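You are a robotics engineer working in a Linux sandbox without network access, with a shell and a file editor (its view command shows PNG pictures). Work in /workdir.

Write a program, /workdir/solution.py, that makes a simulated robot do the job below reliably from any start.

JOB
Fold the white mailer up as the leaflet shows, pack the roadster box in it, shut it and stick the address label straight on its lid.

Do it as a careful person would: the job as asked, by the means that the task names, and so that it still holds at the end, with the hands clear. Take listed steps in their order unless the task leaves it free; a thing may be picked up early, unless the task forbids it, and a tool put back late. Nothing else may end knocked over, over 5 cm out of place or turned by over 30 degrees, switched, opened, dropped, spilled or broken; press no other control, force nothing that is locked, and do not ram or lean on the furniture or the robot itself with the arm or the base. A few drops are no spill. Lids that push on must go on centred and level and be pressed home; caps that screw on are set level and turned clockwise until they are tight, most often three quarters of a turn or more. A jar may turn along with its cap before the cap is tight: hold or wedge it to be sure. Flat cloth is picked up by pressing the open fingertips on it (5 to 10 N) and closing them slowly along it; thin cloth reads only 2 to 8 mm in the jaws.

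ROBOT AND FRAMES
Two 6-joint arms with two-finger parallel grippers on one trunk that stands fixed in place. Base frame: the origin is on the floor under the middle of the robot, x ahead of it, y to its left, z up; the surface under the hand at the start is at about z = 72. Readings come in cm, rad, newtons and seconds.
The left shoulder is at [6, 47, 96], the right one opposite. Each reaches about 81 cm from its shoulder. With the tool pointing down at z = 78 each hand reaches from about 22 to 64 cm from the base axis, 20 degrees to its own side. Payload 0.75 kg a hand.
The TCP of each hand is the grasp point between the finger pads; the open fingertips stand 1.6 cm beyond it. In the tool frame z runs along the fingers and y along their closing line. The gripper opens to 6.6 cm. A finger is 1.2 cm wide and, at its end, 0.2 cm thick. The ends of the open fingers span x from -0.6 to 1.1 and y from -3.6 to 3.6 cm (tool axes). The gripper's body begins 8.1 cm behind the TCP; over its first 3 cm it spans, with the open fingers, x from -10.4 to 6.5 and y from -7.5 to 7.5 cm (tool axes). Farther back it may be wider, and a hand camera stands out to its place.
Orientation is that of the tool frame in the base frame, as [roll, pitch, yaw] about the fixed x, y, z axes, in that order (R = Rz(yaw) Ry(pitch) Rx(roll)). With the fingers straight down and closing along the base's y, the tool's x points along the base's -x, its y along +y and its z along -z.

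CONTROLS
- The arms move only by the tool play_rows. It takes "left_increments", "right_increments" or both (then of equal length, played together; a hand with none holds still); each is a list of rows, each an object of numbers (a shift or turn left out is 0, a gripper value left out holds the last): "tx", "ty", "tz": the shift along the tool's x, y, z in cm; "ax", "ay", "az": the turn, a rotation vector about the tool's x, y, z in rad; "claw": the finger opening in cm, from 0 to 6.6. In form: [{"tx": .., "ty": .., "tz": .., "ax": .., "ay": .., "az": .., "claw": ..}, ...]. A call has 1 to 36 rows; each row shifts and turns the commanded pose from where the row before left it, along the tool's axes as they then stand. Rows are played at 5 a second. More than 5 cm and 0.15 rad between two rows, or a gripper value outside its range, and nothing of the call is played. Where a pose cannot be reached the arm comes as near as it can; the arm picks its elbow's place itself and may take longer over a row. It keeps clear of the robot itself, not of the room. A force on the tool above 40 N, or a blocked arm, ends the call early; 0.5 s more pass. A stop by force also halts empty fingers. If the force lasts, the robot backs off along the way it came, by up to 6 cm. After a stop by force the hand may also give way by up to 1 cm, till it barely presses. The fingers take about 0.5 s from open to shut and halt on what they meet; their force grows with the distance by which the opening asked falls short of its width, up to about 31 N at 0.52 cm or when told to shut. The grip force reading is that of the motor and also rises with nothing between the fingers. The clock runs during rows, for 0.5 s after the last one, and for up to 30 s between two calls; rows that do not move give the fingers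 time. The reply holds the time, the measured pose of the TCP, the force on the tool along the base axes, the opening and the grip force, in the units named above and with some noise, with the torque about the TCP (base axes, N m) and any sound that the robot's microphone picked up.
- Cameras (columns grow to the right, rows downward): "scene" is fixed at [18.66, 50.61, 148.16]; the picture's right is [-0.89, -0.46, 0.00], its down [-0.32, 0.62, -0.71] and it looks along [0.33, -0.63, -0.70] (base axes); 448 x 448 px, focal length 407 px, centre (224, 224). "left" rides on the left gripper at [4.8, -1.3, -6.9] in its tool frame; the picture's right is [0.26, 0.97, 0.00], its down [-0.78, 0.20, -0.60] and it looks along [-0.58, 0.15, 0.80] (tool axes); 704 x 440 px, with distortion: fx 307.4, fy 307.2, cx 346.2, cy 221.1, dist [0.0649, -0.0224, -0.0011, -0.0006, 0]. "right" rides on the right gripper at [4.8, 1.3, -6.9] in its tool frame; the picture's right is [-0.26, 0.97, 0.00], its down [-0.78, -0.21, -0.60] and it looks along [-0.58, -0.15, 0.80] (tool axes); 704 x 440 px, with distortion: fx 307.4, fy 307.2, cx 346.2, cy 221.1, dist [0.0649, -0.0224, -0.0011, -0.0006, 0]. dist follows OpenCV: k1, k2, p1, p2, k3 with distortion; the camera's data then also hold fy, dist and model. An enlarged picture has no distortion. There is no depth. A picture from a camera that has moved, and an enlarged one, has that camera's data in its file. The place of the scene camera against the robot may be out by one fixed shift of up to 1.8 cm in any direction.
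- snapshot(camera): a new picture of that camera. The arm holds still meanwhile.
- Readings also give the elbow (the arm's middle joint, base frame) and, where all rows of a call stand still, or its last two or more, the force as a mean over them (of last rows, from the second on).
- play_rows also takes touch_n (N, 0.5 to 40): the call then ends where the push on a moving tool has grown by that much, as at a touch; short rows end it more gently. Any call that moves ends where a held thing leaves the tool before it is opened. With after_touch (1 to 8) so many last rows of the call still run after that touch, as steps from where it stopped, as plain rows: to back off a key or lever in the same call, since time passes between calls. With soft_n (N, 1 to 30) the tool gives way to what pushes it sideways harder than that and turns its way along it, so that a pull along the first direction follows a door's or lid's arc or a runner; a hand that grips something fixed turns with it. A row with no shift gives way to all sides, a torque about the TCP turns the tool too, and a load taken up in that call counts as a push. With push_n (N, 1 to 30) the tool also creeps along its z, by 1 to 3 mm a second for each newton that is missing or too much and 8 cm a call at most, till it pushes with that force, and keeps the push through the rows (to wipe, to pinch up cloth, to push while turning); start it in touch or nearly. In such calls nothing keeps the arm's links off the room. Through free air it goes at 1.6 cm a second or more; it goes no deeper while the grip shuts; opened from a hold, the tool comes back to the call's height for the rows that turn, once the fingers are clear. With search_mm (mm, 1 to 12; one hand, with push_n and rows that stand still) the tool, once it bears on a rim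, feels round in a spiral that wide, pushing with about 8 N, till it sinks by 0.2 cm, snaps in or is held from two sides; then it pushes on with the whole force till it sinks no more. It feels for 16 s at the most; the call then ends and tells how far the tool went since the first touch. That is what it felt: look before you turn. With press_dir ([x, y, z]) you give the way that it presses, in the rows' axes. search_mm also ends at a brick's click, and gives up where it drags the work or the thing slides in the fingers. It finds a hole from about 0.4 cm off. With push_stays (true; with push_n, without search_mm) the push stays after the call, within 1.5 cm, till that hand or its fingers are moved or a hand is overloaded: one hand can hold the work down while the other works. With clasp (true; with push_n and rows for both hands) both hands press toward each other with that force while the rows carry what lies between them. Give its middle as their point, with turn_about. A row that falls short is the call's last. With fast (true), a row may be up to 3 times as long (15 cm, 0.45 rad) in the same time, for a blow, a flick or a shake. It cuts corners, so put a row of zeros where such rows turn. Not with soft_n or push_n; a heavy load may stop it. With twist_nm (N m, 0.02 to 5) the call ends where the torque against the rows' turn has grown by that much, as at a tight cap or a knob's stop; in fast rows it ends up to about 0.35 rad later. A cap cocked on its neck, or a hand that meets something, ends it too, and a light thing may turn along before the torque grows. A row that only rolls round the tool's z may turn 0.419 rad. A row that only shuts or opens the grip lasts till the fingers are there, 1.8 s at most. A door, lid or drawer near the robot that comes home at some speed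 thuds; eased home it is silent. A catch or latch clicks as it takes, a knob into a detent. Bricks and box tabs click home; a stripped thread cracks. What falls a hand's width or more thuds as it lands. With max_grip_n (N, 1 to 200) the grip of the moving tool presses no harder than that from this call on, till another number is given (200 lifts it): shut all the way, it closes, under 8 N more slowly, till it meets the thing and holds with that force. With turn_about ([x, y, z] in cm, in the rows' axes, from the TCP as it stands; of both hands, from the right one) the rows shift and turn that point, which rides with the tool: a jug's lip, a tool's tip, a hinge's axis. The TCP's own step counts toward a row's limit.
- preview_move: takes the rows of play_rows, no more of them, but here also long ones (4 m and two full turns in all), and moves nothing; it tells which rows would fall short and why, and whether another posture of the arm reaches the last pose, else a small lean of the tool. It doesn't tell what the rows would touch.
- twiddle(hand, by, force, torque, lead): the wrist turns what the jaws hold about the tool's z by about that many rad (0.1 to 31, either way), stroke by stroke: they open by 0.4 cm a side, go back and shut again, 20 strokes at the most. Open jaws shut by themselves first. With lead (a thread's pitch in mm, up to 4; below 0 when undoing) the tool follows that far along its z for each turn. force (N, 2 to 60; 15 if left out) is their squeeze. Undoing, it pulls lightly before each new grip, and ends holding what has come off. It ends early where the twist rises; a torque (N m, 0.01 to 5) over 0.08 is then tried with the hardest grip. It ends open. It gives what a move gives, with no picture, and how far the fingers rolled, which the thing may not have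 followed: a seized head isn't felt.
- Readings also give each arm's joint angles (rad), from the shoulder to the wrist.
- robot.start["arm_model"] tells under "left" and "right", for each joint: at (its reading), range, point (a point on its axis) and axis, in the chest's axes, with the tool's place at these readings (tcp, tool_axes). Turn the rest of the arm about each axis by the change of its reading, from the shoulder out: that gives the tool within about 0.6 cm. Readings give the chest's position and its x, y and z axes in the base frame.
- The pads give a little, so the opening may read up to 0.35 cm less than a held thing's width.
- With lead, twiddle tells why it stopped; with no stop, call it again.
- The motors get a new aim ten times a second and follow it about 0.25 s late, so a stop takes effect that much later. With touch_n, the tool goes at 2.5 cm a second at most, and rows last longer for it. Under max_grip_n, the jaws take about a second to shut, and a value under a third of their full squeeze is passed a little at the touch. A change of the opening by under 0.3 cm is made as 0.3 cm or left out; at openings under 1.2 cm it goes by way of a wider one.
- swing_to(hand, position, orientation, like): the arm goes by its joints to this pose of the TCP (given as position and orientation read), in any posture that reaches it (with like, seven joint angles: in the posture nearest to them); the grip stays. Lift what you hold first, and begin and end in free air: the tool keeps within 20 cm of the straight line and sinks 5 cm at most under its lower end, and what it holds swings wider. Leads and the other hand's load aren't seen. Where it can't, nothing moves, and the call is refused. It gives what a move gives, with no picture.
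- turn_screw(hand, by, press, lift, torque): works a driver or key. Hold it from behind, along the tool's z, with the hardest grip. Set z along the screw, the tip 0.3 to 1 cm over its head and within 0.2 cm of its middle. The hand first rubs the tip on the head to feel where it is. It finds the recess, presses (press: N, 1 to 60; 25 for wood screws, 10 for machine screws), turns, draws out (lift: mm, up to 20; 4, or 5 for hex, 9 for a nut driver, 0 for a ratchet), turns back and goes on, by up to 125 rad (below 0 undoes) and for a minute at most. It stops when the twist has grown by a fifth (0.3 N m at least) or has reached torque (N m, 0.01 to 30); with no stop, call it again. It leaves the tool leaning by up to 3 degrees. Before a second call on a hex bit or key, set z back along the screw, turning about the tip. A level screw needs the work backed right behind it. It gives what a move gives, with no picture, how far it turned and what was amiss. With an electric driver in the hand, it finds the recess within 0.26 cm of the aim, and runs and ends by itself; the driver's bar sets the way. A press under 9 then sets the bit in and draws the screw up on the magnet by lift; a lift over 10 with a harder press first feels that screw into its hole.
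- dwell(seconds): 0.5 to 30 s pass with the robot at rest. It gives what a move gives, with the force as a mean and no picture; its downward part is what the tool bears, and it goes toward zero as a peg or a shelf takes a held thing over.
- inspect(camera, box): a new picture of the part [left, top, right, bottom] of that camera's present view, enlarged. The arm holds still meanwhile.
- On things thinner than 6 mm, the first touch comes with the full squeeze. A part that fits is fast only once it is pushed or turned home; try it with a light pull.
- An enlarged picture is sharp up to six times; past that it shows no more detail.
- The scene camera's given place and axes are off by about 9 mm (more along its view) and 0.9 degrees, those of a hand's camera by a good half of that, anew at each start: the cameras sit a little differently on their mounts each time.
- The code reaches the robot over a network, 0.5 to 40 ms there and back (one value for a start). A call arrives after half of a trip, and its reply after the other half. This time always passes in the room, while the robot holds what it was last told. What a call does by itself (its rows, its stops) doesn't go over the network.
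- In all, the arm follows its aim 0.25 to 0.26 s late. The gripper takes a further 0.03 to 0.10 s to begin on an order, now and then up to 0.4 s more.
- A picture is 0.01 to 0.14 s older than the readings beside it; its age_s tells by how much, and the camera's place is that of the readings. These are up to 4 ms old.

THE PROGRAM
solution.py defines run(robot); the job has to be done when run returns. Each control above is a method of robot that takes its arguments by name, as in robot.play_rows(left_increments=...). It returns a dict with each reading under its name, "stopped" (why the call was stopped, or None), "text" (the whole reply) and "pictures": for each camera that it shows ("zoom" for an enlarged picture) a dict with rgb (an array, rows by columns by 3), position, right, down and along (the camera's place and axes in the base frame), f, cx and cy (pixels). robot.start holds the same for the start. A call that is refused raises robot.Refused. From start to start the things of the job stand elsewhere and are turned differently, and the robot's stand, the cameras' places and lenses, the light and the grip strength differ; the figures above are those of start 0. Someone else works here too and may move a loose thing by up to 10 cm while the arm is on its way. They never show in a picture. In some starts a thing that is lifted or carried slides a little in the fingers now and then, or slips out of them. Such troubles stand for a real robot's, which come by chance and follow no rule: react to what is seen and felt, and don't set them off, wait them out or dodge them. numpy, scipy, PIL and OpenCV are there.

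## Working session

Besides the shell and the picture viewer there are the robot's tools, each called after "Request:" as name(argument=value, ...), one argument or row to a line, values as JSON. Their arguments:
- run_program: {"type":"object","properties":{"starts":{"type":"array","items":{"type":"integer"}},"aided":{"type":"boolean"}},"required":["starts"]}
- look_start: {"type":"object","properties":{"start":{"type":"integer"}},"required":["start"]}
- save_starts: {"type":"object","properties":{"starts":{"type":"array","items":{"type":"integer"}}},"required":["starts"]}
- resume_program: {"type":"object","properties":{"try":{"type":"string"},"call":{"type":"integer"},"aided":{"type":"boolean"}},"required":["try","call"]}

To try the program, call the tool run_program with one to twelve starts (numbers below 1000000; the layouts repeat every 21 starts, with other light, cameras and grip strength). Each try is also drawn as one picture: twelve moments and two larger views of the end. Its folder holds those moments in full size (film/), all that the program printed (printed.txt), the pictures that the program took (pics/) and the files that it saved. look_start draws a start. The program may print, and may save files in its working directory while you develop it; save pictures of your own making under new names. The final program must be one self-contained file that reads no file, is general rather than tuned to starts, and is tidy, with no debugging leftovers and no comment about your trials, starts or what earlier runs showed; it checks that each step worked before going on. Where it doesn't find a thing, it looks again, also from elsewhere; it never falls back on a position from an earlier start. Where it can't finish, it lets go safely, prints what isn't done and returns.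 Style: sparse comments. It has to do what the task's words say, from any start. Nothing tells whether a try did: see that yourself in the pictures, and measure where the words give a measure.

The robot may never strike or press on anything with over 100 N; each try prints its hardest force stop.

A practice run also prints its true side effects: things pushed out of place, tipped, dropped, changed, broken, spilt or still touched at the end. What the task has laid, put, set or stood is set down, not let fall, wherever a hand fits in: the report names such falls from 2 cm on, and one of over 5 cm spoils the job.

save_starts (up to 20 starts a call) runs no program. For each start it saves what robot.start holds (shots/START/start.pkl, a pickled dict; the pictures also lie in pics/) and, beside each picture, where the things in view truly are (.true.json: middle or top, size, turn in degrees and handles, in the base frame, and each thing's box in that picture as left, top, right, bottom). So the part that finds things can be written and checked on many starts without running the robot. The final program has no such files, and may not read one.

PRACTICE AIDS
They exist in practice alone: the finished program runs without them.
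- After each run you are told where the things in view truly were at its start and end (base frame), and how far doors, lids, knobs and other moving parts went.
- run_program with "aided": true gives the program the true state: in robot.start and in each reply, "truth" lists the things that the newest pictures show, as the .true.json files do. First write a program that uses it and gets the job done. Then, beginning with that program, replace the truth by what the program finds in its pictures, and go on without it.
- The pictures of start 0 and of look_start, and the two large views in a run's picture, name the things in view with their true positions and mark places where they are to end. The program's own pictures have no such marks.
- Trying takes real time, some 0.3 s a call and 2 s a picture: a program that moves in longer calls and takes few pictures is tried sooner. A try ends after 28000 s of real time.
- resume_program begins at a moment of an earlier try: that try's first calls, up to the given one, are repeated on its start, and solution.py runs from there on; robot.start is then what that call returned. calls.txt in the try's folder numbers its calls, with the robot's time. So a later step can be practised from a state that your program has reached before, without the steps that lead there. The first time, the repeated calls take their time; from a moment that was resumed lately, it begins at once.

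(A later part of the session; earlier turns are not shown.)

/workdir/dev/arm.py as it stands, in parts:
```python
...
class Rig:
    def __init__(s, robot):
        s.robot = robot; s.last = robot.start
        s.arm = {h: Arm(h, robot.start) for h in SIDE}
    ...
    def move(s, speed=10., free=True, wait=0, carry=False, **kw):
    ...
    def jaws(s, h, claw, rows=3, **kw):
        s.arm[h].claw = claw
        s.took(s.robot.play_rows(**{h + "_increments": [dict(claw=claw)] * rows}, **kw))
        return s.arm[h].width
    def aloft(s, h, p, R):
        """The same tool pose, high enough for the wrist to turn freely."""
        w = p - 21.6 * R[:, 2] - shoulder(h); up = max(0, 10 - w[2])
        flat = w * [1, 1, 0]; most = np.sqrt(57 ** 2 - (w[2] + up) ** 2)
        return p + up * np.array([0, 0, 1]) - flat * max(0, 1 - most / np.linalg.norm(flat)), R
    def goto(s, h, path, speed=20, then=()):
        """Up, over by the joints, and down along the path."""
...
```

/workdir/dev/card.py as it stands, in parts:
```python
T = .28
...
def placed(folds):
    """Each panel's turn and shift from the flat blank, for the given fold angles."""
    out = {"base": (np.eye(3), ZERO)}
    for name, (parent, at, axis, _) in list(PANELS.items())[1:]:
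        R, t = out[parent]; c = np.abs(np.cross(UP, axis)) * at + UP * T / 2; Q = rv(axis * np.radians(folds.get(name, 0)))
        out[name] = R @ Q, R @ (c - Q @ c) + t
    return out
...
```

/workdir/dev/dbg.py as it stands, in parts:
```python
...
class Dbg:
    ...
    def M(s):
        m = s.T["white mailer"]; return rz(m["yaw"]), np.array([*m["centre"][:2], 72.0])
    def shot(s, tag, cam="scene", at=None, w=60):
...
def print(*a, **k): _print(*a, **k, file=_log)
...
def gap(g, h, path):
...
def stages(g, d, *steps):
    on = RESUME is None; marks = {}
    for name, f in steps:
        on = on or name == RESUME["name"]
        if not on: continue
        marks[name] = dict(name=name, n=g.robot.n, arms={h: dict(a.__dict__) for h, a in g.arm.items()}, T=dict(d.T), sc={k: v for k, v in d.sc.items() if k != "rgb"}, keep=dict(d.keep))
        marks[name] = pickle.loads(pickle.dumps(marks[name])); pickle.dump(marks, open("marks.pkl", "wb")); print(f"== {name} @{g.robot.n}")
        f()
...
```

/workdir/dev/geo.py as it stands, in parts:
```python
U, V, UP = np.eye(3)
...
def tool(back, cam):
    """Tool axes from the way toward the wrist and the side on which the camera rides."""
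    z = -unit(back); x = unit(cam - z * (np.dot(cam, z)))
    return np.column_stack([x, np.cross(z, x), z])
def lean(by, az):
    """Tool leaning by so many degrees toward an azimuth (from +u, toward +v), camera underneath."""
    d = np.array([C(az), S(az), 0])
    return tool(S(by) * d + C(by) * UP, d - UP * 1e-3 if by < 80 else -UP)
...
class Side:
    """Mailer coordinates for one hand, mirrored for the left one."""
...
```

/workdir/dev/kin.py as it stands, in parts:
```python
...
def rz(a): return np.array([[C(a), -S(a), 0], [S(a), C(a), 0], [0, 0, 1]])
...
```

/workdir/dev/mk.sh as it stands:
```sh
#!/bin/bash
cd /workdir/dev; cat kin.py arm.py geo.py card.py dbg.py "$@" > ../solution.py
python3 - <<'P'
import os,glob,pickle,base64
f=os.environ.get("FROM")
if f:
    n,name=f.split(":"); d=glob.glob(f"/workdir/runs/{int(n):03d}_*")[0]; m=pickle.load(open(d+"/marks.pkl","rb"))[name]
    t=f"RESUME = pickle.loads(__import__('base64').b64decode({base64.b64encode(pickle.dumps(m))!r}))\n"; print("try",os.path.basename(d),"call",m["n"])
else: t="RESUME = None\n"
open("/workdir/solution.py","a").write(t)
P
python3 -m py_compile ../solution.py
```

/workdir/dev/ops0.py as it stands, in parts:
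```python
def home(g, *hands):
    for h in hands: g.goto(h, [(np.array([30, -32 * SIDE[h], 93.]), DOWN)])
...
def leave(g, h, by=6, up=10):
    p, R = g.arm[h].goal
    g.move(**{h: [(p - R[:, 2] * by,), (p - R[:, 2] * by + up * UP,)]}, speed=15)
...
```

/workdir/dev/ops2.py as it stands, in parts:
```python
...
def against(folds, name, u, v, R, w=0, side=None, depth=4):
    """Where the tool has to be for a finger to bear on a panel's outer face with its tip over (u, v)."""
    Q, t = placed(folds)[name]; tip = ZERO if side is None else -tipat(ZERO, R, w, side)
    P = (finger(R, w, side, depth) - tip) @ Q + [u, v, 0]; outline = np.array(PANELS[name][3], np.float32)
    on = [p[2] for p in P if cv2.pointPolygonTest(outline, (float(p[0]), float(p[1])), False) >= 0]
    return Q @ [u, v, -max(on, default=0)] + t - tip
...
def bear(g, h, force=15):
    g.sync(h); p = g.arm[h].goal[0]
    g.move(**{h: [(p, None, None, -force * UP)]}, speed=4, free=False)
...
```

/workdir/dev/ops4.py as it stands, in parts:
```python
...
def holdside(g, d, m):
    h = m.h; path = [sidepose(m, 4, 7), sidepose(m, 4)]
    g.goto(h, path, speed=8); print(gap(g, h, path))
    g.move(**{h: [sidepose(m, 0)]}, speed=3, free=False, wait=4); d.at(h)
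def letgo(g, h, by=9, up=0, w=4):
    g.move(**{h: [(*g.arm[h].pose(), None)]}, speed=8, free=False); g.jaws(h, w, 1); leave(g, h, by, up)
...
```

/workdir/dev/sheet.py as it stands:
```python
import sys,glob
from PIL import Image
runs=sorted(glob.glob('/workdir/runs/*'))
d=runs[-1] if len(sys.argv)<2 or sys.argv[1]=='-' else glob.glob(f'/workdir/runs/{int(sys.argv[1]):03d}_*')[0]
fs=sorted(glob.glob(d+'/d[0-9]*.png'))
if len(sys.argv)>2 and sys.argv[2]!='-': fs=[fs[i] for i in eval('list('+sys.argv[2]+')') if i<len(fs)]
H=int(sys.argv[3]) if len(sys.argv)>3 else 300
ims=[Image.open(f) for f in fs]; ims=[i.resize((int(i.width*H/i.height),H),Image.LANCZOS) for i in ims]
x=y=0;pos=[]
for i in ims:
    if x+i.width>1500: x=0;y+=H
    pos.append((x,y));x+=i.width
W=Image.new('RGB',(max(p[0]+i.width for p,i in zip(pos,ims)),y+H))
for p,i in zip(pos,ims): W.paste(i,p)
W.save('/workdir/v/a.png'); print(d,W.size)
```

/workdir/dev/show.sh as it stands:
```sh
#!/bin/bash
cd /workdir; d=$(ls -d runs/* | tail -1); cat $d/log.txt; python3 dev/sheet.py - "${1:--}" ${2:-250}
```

Request:
resume_program(
  try="079_start8",
  call=246,
  aided=true,
)

```text
start 8: the program ran to its end; ended at 412 s after 19 calls; force stops 0; side effects: parcel right side is still touched; parcel right inner is still touched; picture: runs/082_start8/film.png
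truly, at the start (base frame, cm): white mailer middle [37.9, -1.5, 72.1], turned -85.0 degrees; roadster box middle [53.6, 31.9, 73.7], turned 41.0 degrees; white mailer inside top [38.3, -1.5, 72.3], turned -85.0 degrees; address label middle [52.9, -34.6, 79.5], turned -79.0 degrees; white mailer left outer wall middle [36.9, 9.7, 72.1], turned to -0.0 degrees (shut 90.0, open 0.0); white mailer left wall top middle [36.6, 12.4, 72.1], turned to 0.0 degrees (shut 90.0, open 0.0); white mailer left front ear middle [29.4, 8.5, 72.1], turned to -0.0 degrees (shut 90.0, open 0.0); white mailer left inner wall middle [36.4, 15.1, 72.1], turned to 0.0 degrees (shut 90.0, open 0.0); white mailer left back ear middle [44.4, 9.9, 72.1], turned to 0.0 degrees (shut 90.0, open 0.0); white mailer right front ear middle [31.3, -12.9, 72.1], turned to -0.0 degrees (shut 90.0, open 0.0); white mailer front wall middle [30.3, -2.2, 72.1], turned to 0.0 degrees (shut 90.0, open 0.0); white mailer right outer wall middle [38.9, -12.7, 72.1], turned to -0.0 degrees (shut 90.0, open 0.0); white mailer right wall top middle [39.1, -15.4, 72.1], turned to 0.0 degrees (shut 90.0, open 0.0); white mailer right inner wall middle [39.4, -18.1, 72.1], turned to 0.0 degrees (shut 90.0, open 0.0); white mailer back wall middle [45.5, -0.8, 72.1], turned to -0.0 degrees (shut 90.0, open 0.0); white mailer left lid wing middle [52.2, 9.2, 72.1], turned to 0.0 degrees (shut 90.0, open 0.0)
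truly, at the end (base frame, cm): white mailer middle [35.6, 0.1, 72.1], turned -92.0 degrees; roadster box middle [53.6, 31.9, 73.7], turned 41.0 degrees; address label middle [52.9, -34.6, 79.5], turned -79.0 degrees; white mailer right outer wall middle [35.3, -8.7, 74.6], turned to 90.0 degrees (shut 90.0, open 0.0); white mailer right inner wall middle [35.3, -8.1, 74.6], turned to 88.2 degrees (shut 90.0, open 0.0); white mailer right wall top middle [35.3, -8.4, 76.9], turned to 92.4 degrees (shut 90.0, open 0.0); white mailer right front ear middle [32.3, -8.3, 74.4], turned to 89.5 degrees (shut 90.0, open 0.0); white mailer left wall top middle [35.8, 8.6, 77.0], turned to 89.0 degrees (shut 90.0, open 0.0); white mailer left lid wing middle [42.4, 9.3, 82.0], turned to 0.7 degrees (shut 90.0, open 0.0); white mailer left inner wall middle [35.8, 8.2, 74.6], turned to 90.2 degrees (shut 90.0, open 0.0); white mailer left outer wall middle [35.8, 8.9, 74.6], turned to 89.4 degrees (shut 90.0, open 0.0); white mailer front wall middle [30.3, 0.2, 74.5], turned to 89.1 degrees (shut 90.0, open 0.0); white mailer right lid wing middle [41.9, -9.5, 82.0], turned to -0.4 degrees (shut 90.0, open 0.0); white mailer back wall middle [40.8, -0.1, 74.6], turned to 90.0 degrees (shut 90.0, open 0.0); white mailer lid middle [42.2, -0.1, 81.9], turned to -15.4 degrees (shut 90.0, open 0.0); white mailer tuck flap middle [44.0, -0.2, 88.7], turned to -0.0 degrees (shut 90.0, open 0.0)
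truly, parts that move: white mailer left outer wall turns from 90 (shut) to 0 (open) degrees: -0 at the start, -0 to 90.5 on the way, 89.4 at the end; white mailer left wall top turns from 90 (shut) to 0 (open) degrees: 0 at the start, 0 to 99.4 on the way, 89 at the end; white mailer left front ear turns from 90 (shut) to 0 (open) degrees: -0 at the start, -0 to 89.9 on the way, 89.4 at the end; white mailer left inner wall turns from 90 (shut) to 0 (open) degrees: 0 at the start, 0 to 106.8 on the way, 90.2 at the end; white mailer left back ear turns from 90 (shut) to 0 (open) degrees: 0 at the start, 0 to 89.9 on the way, 89.4 at the end; white mailer right front ear turns from 90 (shut) to 0 (open) degrees: -0 at the start, -0 to 89.8 on the way, 89.5 at the end; white mailer front wall turns from 90 (shut) to 0 (open) degrees: 0 at the start, 0 to 89.1 on the way, 89.1 at the end; white mailer right outer wall turns from 90 (shut) to 0 (open) degrees: -0 at the start, -0 to 90.4 on the way, 90 at the end
```

```bash
cd /workdir; dev/show.sh - 250
```

```text
== roll @246
stand 4.8 gap 1.0 body z 9.5 feeder 33.1 q4..6 [-0.   0.6 -2.4] [ 0.2  0.8 -2.1]
    0.7 l tip [-7.47 -0.5   2.12] err [0.25 0.1  0.4 ] F [-2.9 -2.1  3.7] w 3.08
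OW 90.5 WT 99.4 IW 43.4 sum 233.3 bead u 5.280 low 0.864 [35.7, 0.3, 72.1]
    9.5 l tip [-8.23 -0.39  2.24] err [0.07 0.21 0.44] F [ 2.6  2.4 -2.3] w 1.4
OW 88.9 WT 76.1 IW 94.0 sum 259.0 bead u 7.359 low 0.302 [35.7, 0.3, 72.2]
    32.7 l tip [-8.46 -0.39  2.15] err [-0.01  0.21  0.35] F [ 3.5  2.8 -3.4] w 0.84
OW 89.8 WT 73.5 IW 106.8 sum 270.1 bead u 8.204 low 0.235 [35.8, 0.2, 72.2]
  ! 257 heard: click, click
    9.4 l tip [-9.08 -0.66  1.57] err [0.18 0.04 0.37] F [21.1  3.5 12.7] w 2.13
OW 89.6 WT 80.7 IW 99.7 sum 270.0 bead u 8.193 low 0.154 [35.6, 0.1, 72.1]
    24.5 l tip [-8.64 -0.56  7.21] err [0.05 0.1  0.21] F [-0.4 -0.7 -2.8] w 0.0
OW 89.4 WT 81.7 IW 97.3 sum 268.4 bead u 8.076 low 0.147 [35.6, 0.1, 72.2]
     l tip [-8.33 -0.64  5.1 ] err [ 0.02 -0.04 -0.1 ] F [ 8.2  8.6 20.8] w 0.0
[0] click: BW=90 FW=89 LIW=90 LLW=1 LOW=89 LWT=89 LID=-15 RFE=90 RIW=88 ROW=90 RWT=92 M=[35.6, 0.1, 72.1] -92.0 t0
OW 89.4 WT 89.0 IW 90.2 sum 268.6 bead u 8.084 low 0.060
== pack @265
/workdir/runs/082_start8 (250, 250)
```

```bash
cd /workdir; sed -i 's/up = max(0, 10 - w\[2\])/up = max(0, s.high - w[2])/; s/s.robot = robot; s.last = robot.start$/s.robot = robot; s.last = robot.start; s.high = 10/' dev/arm.py; cat > dev/ops5.py <<'E'
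def pack(g, d, m):
    h = m.h; arm = g.arm[h]; b = d.T["roadster box"]; c = np.array([*b["centre"][:2], 73.9]); R = tool(UP, rz(b["yaw"]) @ U)
    if R[0, 0] > 0: R = R @ rz(180)
    Q = tool(UP, U); g.high = 21
    g.goto(h, [(c + 6 * UP, R, 6.6), (c, R)], 10); g.move(**{h: [(c, R, 0)]}, speed=3, free=False, wait=3); d.at(h); d.shot("picked", cam=h)
    g.move(**{h: [(c + 8 * UP, R)]}, carry=True)
    g.goto(h, [m([0, -1.5, 10], Q), m([0, -.7, 6.5], Q)], 8); d.shot("over", cam=h)
    g.move(**{h: [m([0, -.7, 2.2], Q), m([0, -.7, 2.1], Q, None, -3 * UP)]}, speed=5, free=False, wait=1); d.at(h)
    g.jaws(h, 5.1, 2); g.move(**{h: [m([0, -.9, 7], Q), m([0, -3, 12], Q)]}, speed=10, free=False); d.shot("packed", cam=h)
def lidnow(d): return dict(BW=d.T["white mailer back wall"]["now"], LID=d.T["white mailer lid"]["now"])
def wing(g, d, m, folds):
    h = m.h
    def at(e, s=2.9, back=0):
        R = lean(55, np.interp(e, [0, 130], [22, -18]))
        return m(against(folds | dict(RLW=e), "RLW", 7.71 + s, 16.2, R) - R[:, 2] * back, R, 0)
    path = [at(e) for e in (-18, 10, 35, 60, 80, 100, 120, 132, 143)]
    g.goto(h, [at(-18, 3.2, 5)], then=path); print(gap(g, h, path))
    g.move(**{h: path[:1]}, speed=10)
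    g.move(**{h: path[1:5]}, speed=6, free=False); d.at(h); d.shot("wing", w=80)
    g.move(**{h: path[5:]}, speed=6, free=False, wait=5); d.at(h); d.shot("wing", w=80)
    g.move(**{h: [at(125), at(100), at(70), at(62, 2.9, 5)]}, speed=8, free=False); d.shot("rest", w=80)
def tuck(g, d, m, folds):
    h = m.h; arm = g.arm[h]
    def at(a, lid, w, out=0):
        Q, t = placed(folds | dict(LID=lid, TF=a))["TF"]; R = tool(Q @ V, -U)
        return m(Q @ [2, 22.2 + out, .14] + t, R, w)
    l = folds["LID"]; path = [at(a, l - a * .12, 0) for a in (20, 45, 70, 90, 105, 120)]
    g.goto(h, [at(0, l, 4, 5), at(0, l, 4)], 8, then=path); print(gap(g, h, path))
    g.move(**{h: [at(0, l, 0)]}, speed=3, free=False, wait=3); d.at(h)
    g.move(**{h: path}, speed=7, free=False, wait=3); d.at(h); d.shot("tuck", w=90)
    g.move(**{h: [at(100, l - 10, 0), at(68, l - 5, 0)]}, speed=9, free=False); g.jaws(h, 3, 1); leave(g, h, 5, 3); d.shot("rest", w=90)
E
cat > dev/e16.py <<'E'
def go(g, d):
    L = lambda: Side(d.M(), -1); Rr = lambda: Side(d.M(), 1); g.high = 21
    def packed(): letgo(g, "right", 7); home(g, "right"); pack(g, d, L()); home(g, "left"); d.shot("packed", w=80)
    def left(): holdside(g, d, Rr()); bear(g, "right"); wing(g, d, L(), lidnow(d))
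    def right(): letgo(g, "right", 7); home(g, "right"); holdside(g, d, L()); bear(g, "left"); wing(g, d, Rr(), lidnow(d))
    stages(g, d, ("pack", packed), ("left", left), ("right", right), ("tuck", lambda: tuck(g, d, Rr(), lidnow(d))), ("close", lambda: 0))
E
FROM=82:pack dev/mk.sh ops0.py ops1.py ops2.py ops3.py ops4.py ops5.py e16.py
```

```text
try 082_start8 call 265
```

Request:
resume_program(
  try="082_start8",
  call=265,
  aided=true,
)

```text
start 8: the program ran to its end; ended at 521 s after 84 calls; force stops 0; side effects: parcel left side is still touched; parcel left inner is still touched; picture: runs/083_start8/film.png
truly, at the start (base frame, cm): white mailer middle [37.9, -1.5, 72.1], turned -85.0 degrees; roadster box middle [53.6, 31.9, 73.7], turned 41.0 degrees; white mailer inside top [38.3, -1.5, 72.3], turned -85.0 degrees; address label middle [52.9, -34.6, 79.5], turned -79.0 degrees; white mailer left outer wall middle [36.9, 9.7, 72.1], turned to -0.0 degrees (shut 90.0, open 0.0); white mailer left wall top middle [36.6, 12.4, 72.1], turned to 0.0 degrees (shut 90.0, open 0.0); white mailer left front ear middle [29.4, 8.5, 72.1], turned to -0.0 degrees (shut 90.0, open 0.0); white mailer left inner wall middle [36.4, 15.1, 72.1], turned to 0.0 degrees (shut 90.0, open 0.0); white mailer left back ear middle [44.4, 9.9, 72.1], turned to 0.0 degrees (shut 90.0, open 0.0); white mailer right front ear middle [31.3, -12.9, 72.1], turned to -0.0 degrees (shut 90.0, open 0.0); white mailer front wall middle [30.3, -2.2, 72.1], turned to 0.0 degrees (shut 90.0, open 0.0); white mailer right outer wall middle [38.9, -12.7, 72.1], turned to -0.0 degrees (shut 90.0, open 0.0); white mailer right wall top middle [39.1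, -15.4, 72.1], turned to 0.0 degrees (shut 90.0, open 0.0); white mailer right inner wall middle [39.4, -18.1, 72.1], turned to 0.0 degrees (shut 90.0, open 0.0); white mailer back wall middle [45.5, -0.8, 72.1], turned to -0.0 degrees (shut 90.0, open 0.0); white mailer left lid wing middle [52.2, 9.2, 72.1], turned to 0.0 degrees (shut 90.0, open 0.0)
truly, at the end (base frame, cm): white mailer middle [34.9, 0.2, 72.2], turned -92.0 degrees; roadster box middle [34.1, 0.3, 74.0], turned -92.0 degrees; white mailer inside top [35.3, 0.2, 72.3], turned -92.0 degrees; address label middle [52.9, -34.6, 79.5], turned -79.0 degrees; white mailer left inner wall middle [35.1, 8.4, 74.6], turned to 90.2 degrees (shut 90.0, open 0.0); white mailer left outer wall middle [35.2, 9.1, 74.6], turned to 89.5 degrees (shut 90.0, open 0.0); white mailer left wall top middle [35.2, 8.7, 76.9], turned to 90.5 degrees (shut 90.0, open 0.0); white mailer left front ear middle [32.1, 8.8, 74.4], turned to 89.4 degrees (shut 90.0, open 0.0); white mailer left back ear middle [38.2, 8.6, 74.4], turned to 89.4 degrees (shut 90.0, open 0.0); white mailer left lid wing middle [40.0, 9.4, 82.2], turned to 15.4 degrees (shut 90.0, open 0.0); white mailer tuck flap middle [38.7, 0.1, 88.5], turned to 47.6 degrees (shut 90.0, open 0.0); white mailer front wall middle [29.6, 0.4, 74.5], turned to 89.6 degrees (shut 90.0, open 0.0); white mailer back wall middle [40.2, 0.1, 74.6], turned to 89.6 degrees (shut 90.0, open 0.0); white mailer lid middle [40.2, 0.1, 82.1], turned to 0.4 degrees (shut 90.0, open 0.0); white mailer right lid wing middle [39.4, -9.2, 82.2], turned to 20.3 degrees (shut 90.0, open 0.0); white mailer right inner wall middle [34.7, -7.9, 74.6], turned to 89.2 degrees (shut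 90.0, open 0.0)
truly, parts that move: white mailer left outer wall turns from 90 (shut) to 0 (open) degrees: -0 at the start, -0 to 90.5 on the way, 89.5 at the end; white mailer left wall top turns from 90 (shut) to 0 (open) degrees: 0 at the start, 0 to 99.4 on the way, 90.5 at the end; white mailer left front ear turns from 90 (shut) to 0 (open) degrees: -0 at the start, -0 to 89.4 on the way, 89.4 at the end; white mailer left inner wall turns from 90 (shut) to 0 (open) degrees: 0 at the start, 0 to 106.8 on the way, 90.2 at the end; white mailer left back ear turns from 90 (shut) to 0 (open) degrees: 0 at the start, 0 to 89.5 on the way, 89.4 at the end; white mailer right front ear turns from 90 (shut) to 0 (open) degrees: -0 at the start, -0 to 89.8 on the way, 89.4 at the end; white mailer front wall turns from 90 (shut) to 0 (open) degrees: 0 at the start, 0 to 89.6 on the way, 89.6 at the end; white mailer right outer wall turns from 90 (shut) to 0 (open) degrees: -0 at the start, -0 to 90.4 on the way, 89.4 at the end
```

```bash
cd /workdir; dev/show.sh - 250
```

```text
== pack @265
     l tip [-32.38  16.66   1.73] err [ 0.03 -0.22 -0.17] F [-1.  -5.4  3.4] w 4.3
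[0] picked: BW=90 LIW=90 LLW=1 LOW=89 LWT=89 LID=-16 RFE=89 RIW=88 ROW=89 RWT=91 M=[35.5, 0.1, 72.1] -92.0 t0
[1] over: BW=90 FW=89 LIW=90 LLW=1 LOW=89 LWT=89 LID=-16 RFE=89 RIW=88 ROW=89 RWT=91 M=[35.5, 0.1, 72.1] -92.0 t0
     l tip [-0.19 -0.71  1.79] err [-0.19 -0.11 -0.31] F [-4.1 -2.6  4.2] w 4.3
[2] packed: BW=90 FW=89 LIW=90 LLW=1 LWT=89 LID=-17 RFE=89 RIW=88 ROW=89 RWT=91 M=[35.5, 0.1, 72.1] -92.0 t0
[3] packed: LIW=90 LLW=1 LOW=89 LWT=89 LID=-17 RFE=89 RIW=88 ROW=89 RWT=91 M=[35.5, 0.1, 72.1] -92.0 t0
== left @292
stand 3.0 gap 27.6 body z 4.7 feeder 22.9 q4..6 [-1.   0.7  2. ] [-0.9  0.8  2. ]
     r tip [ 8.31 -0.03  2.22] err [-0.18 -0.03  0.02] F [ 5.6 -2.2  3.4] w 0.84
stand 16.6 gap 10.1 body z 9.2 feeder 36.2 q4..6 [ 1.2  0.5 -2.3] [ 2.   1.3 -2.1]
     l tip [-8.99  4.89 11.76] err [-0.24  0.45  0.13] F [ 0.9  5.2 -3.2] w 0.0
[4] wing: BW=91 FW=89 LIW=90 LLW=10 LOW=89 LWT=89 LID=6 RFE=90 RIW=89 ROW=90 RWT=91 M=[35.5, 0.3, 72.4] -91.0 t1
     l tip [-5.61  5.68 11.55] err [-0.26  0.49  0.13] F [-5.2 -2.6  2.5] w 0.0
[5] wing: BW=91 FW=89 LIW=90 LLW=34 LWT=89 LID=10 RFE=90 RIW=89 ROW=90 RWT=92 TF=-1 M=[35.4, 0.3, 72.3] -91.0 t1
[6] rest: BW=91 FW=89 LLW=16 LOW=89 LWT=89 LID=1 RFE=90 RIW=89 ROW=90 RWT=92 TF=-1 M=[35.3, 0.3, 72.1] -90.0 t0
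== right @310
stand 3.2 gap 28.2 body z 4.7 feeder 35.6 q4..6 [-0.9  0.7  1.9] [-0.8  0.8  2. ]
     l tip [-8.28  0.08  2.28] err [0.21 0.08 0.08] F [-4.5 -2.6  1.9] w 0.84
stand 13.2 gap 8.3 body z 10.1 feeder 9.9 q4..6 [ 1.1  0.5 -2.5] [ 2.2  1.1 -2.1]
     r tip [ 9.41  3.21 11.13] err [0.69 1.08 0.18] F [ 1.8  9.7 -0.5] w 0.0
[7] wing: BW=91 FW=90 LIW=91 LLW=16 LOW=90 LWT=90 LID=10 RFE=89 RIW=89 RLW=24 ROW=89 RWT=90 M=[35.2, 0.1, 72.3] -91.0 t1
     r tip [ 6.59  4.55 11.47] err [1.11 1.65 0.49] F [17.3  0.4  9.2] w 0.0
[8] wing: BW=92 FW=90 LIW=90 LLW=15 LOW=90 LWT=90 LID=10 RIW=89 RLW=43 ROW=89 RWT=90 TF=-4 M=[35.3, 0.3, 72.6] -90.0 t3
[9] rest: BW=91 FW=90 LBE=90 LIW=90 LLW=15 LOW=90 LWT=90 LID=2 RIW=89 RLW=20 ROW=89 RWT=90 M=[34.6, 0.2, 72.1] -94.0 t0
== tuck @335
stand -1.8 gap 0.1 body z 3.4 feeder 26.6 q4..6 [ 1.2 -1.7 -0.3] [ 2.8 -1.1  1. ]
     r tip [ 2.08  4.5  16.88] err [ 0.08  0.09 -0.17] F [-3.4  1.1  7.7] w 0.17
  ! 342 right hand out of reach, approached as far as the arm can: row 19 (row 19: the arm would meet the robot's body; short by 0.4 cm and 0.07 rad)
     r tip [ 1.94  4.42 15.23] err [-0.06 -0.77  0.97] F [ 6.5 -2.2  5.1] w 0.17
[10] tuck: BW=90 FW=90 LBE=89 LIW=90 LLW=15 LOW=90 LWT=90 LID=-4 RIW=89 RLW=20 RWT=90 TF=94 M=[34.8, 0.2, 72.1] -92.0 t0
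STOPPED the right hand did not get there 
     l tip [-8.54  0.14  2.18] err [-0.14 -0.14 -0.1 ] F [ 0.7 -0.3 17.2] w 0.84
     r tip [ 1.56  0.81 23.01] err [-0.41  2.07  2.14] F [ 0.8 -0.4 -2.6] w 2.97
[11] stop: BW=90 FW=90 LBE=89 LIW=90 LLW=15 LOW=90 LWT=90 RIW=89 RLW=20 RWT=90 TF=48 M=[34.9, 0.2, 72.2] -92.0 t0
[12] stop: BW=90 FW=90 LBE=89 LFE=89 LIW=90 LLW=15 LOW=90 LWT=90 RIW=89 RLW=20 TF=48 M=[34.9, 0.2, 72.2] -92.0 t0
[13] stop: BW=90 FW=90 LBE=89 LFE=89 LIW=90 LLW=15 LOW=90 LWT=90 RIW=89 RLW=20 TF=48 M=[34.9, 0.2, 72.2] -92.0 t0
/workdir/runs/083_start8 (1500, 750)
```

View /workdir/v/a.png

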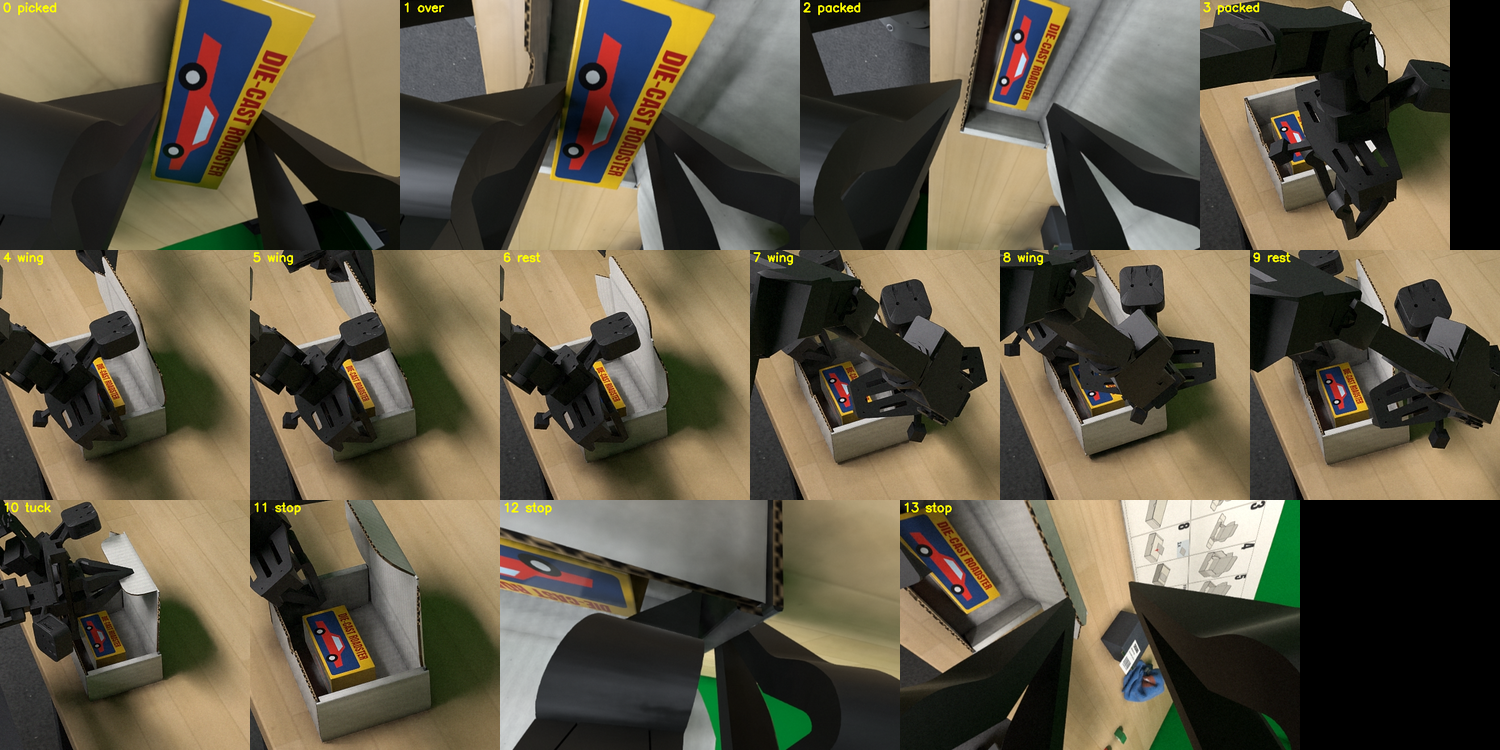

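```bash
cd /workdir; ls; ls dev; wc -l dev/*.py; cat dev/mk.sh dev/show.sh
```

```text
__pycache__
dev
pics
runs
shots
solution.py
start0
v
arm.py
base0.py
card.py
dbg.py
e1.py
e10.py
e11.py
e12.py
e13.py
e14.py
e15.py
e16.py
e2.py
e3.py
e4.py
e5.py
e6.py
e7.py
e8.py
e9.py
fit.pkl
fit2.pkl
geo.py
kin.py
mk.sh
off.py
ops0.py
ops1.py
ops2.py
ops3.py
ops4.py
ops5.py
rect.py
sheet.py
show.sh
t1.py
t2.py
t3.py
t4.py
t5.py
t6.py
t7.py
t8.py
t9.py
  166 dev/arm.py
   46 dev/base0.py
   32 dev/card.py
   88 dev/dbg.py
   24 dev/e1.py
   13 dev/e10.py
    4 dev/e11.py
   10 dev/e12.py
   17 dev/e13.py
   18 dev/e14.py
    6 dev/e15.py
    6 dev/e16.py
   44 dev/e2.py
   31 dev/e3.py
   23 dev/e4.py
   37 dev/e5.py
   15 dev/e6.py
   20 dev/e7.py
   21 dev/e8.py
    6 dev/e9.py
   26 dev/geo.py
   48 dev/kin.py
    4 dev/off.py
   20 dev/ops0.py
   79 dev/ops1.py
   53 dev/ops2.py
   49 dev/ops3.py
   60 dev/ops4.py
   31 dev/ops5.py
   19 dev/rect.py
   15 dev/sheet.py
   24 dev/t1.py
   63 dev/t2.py
   11 dev/t3.py
   35 dev/t4.py
   23 dev/t5.py
   17 dev/t6.py
   12 dev/t7.py
   11 dev/t8.py
    8 dev/t9.py
 1235 total
#!/bin/bash
cd /workdir/dev; cat kin.py arm.py geo.py card.py dbg.py "$@" > ../solution.py
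python3 - <<'P'
import os,glob,pickle,base64
f=os.environ.get("FROM")
if f:
    n,name=f.split(":"); d=glob.glob(f"/workdir/runs/{int(n):03d}_*")[0]; m=pickle.load(open(d+"/marks.pkl","rb"))[name]
    t=f"RESUME = pickle.loads(__import__('base64').b64decode({base64.b64encode(pickle.dumps(m))!r}))\n"; print("try",os.path.basename(d),"call",m["n"])
else: t="RESUME = None\n"
open("/workdir/solution.py","a").write(t)
P
python3 -m py_compile ../solution.py
#!/bin/bash
cd /workdir; d=$(ls -d runs/* | tail -1); cat $d/log.txt; python3 dev/sheet.py - "${1:--}" ${2:-250}
```

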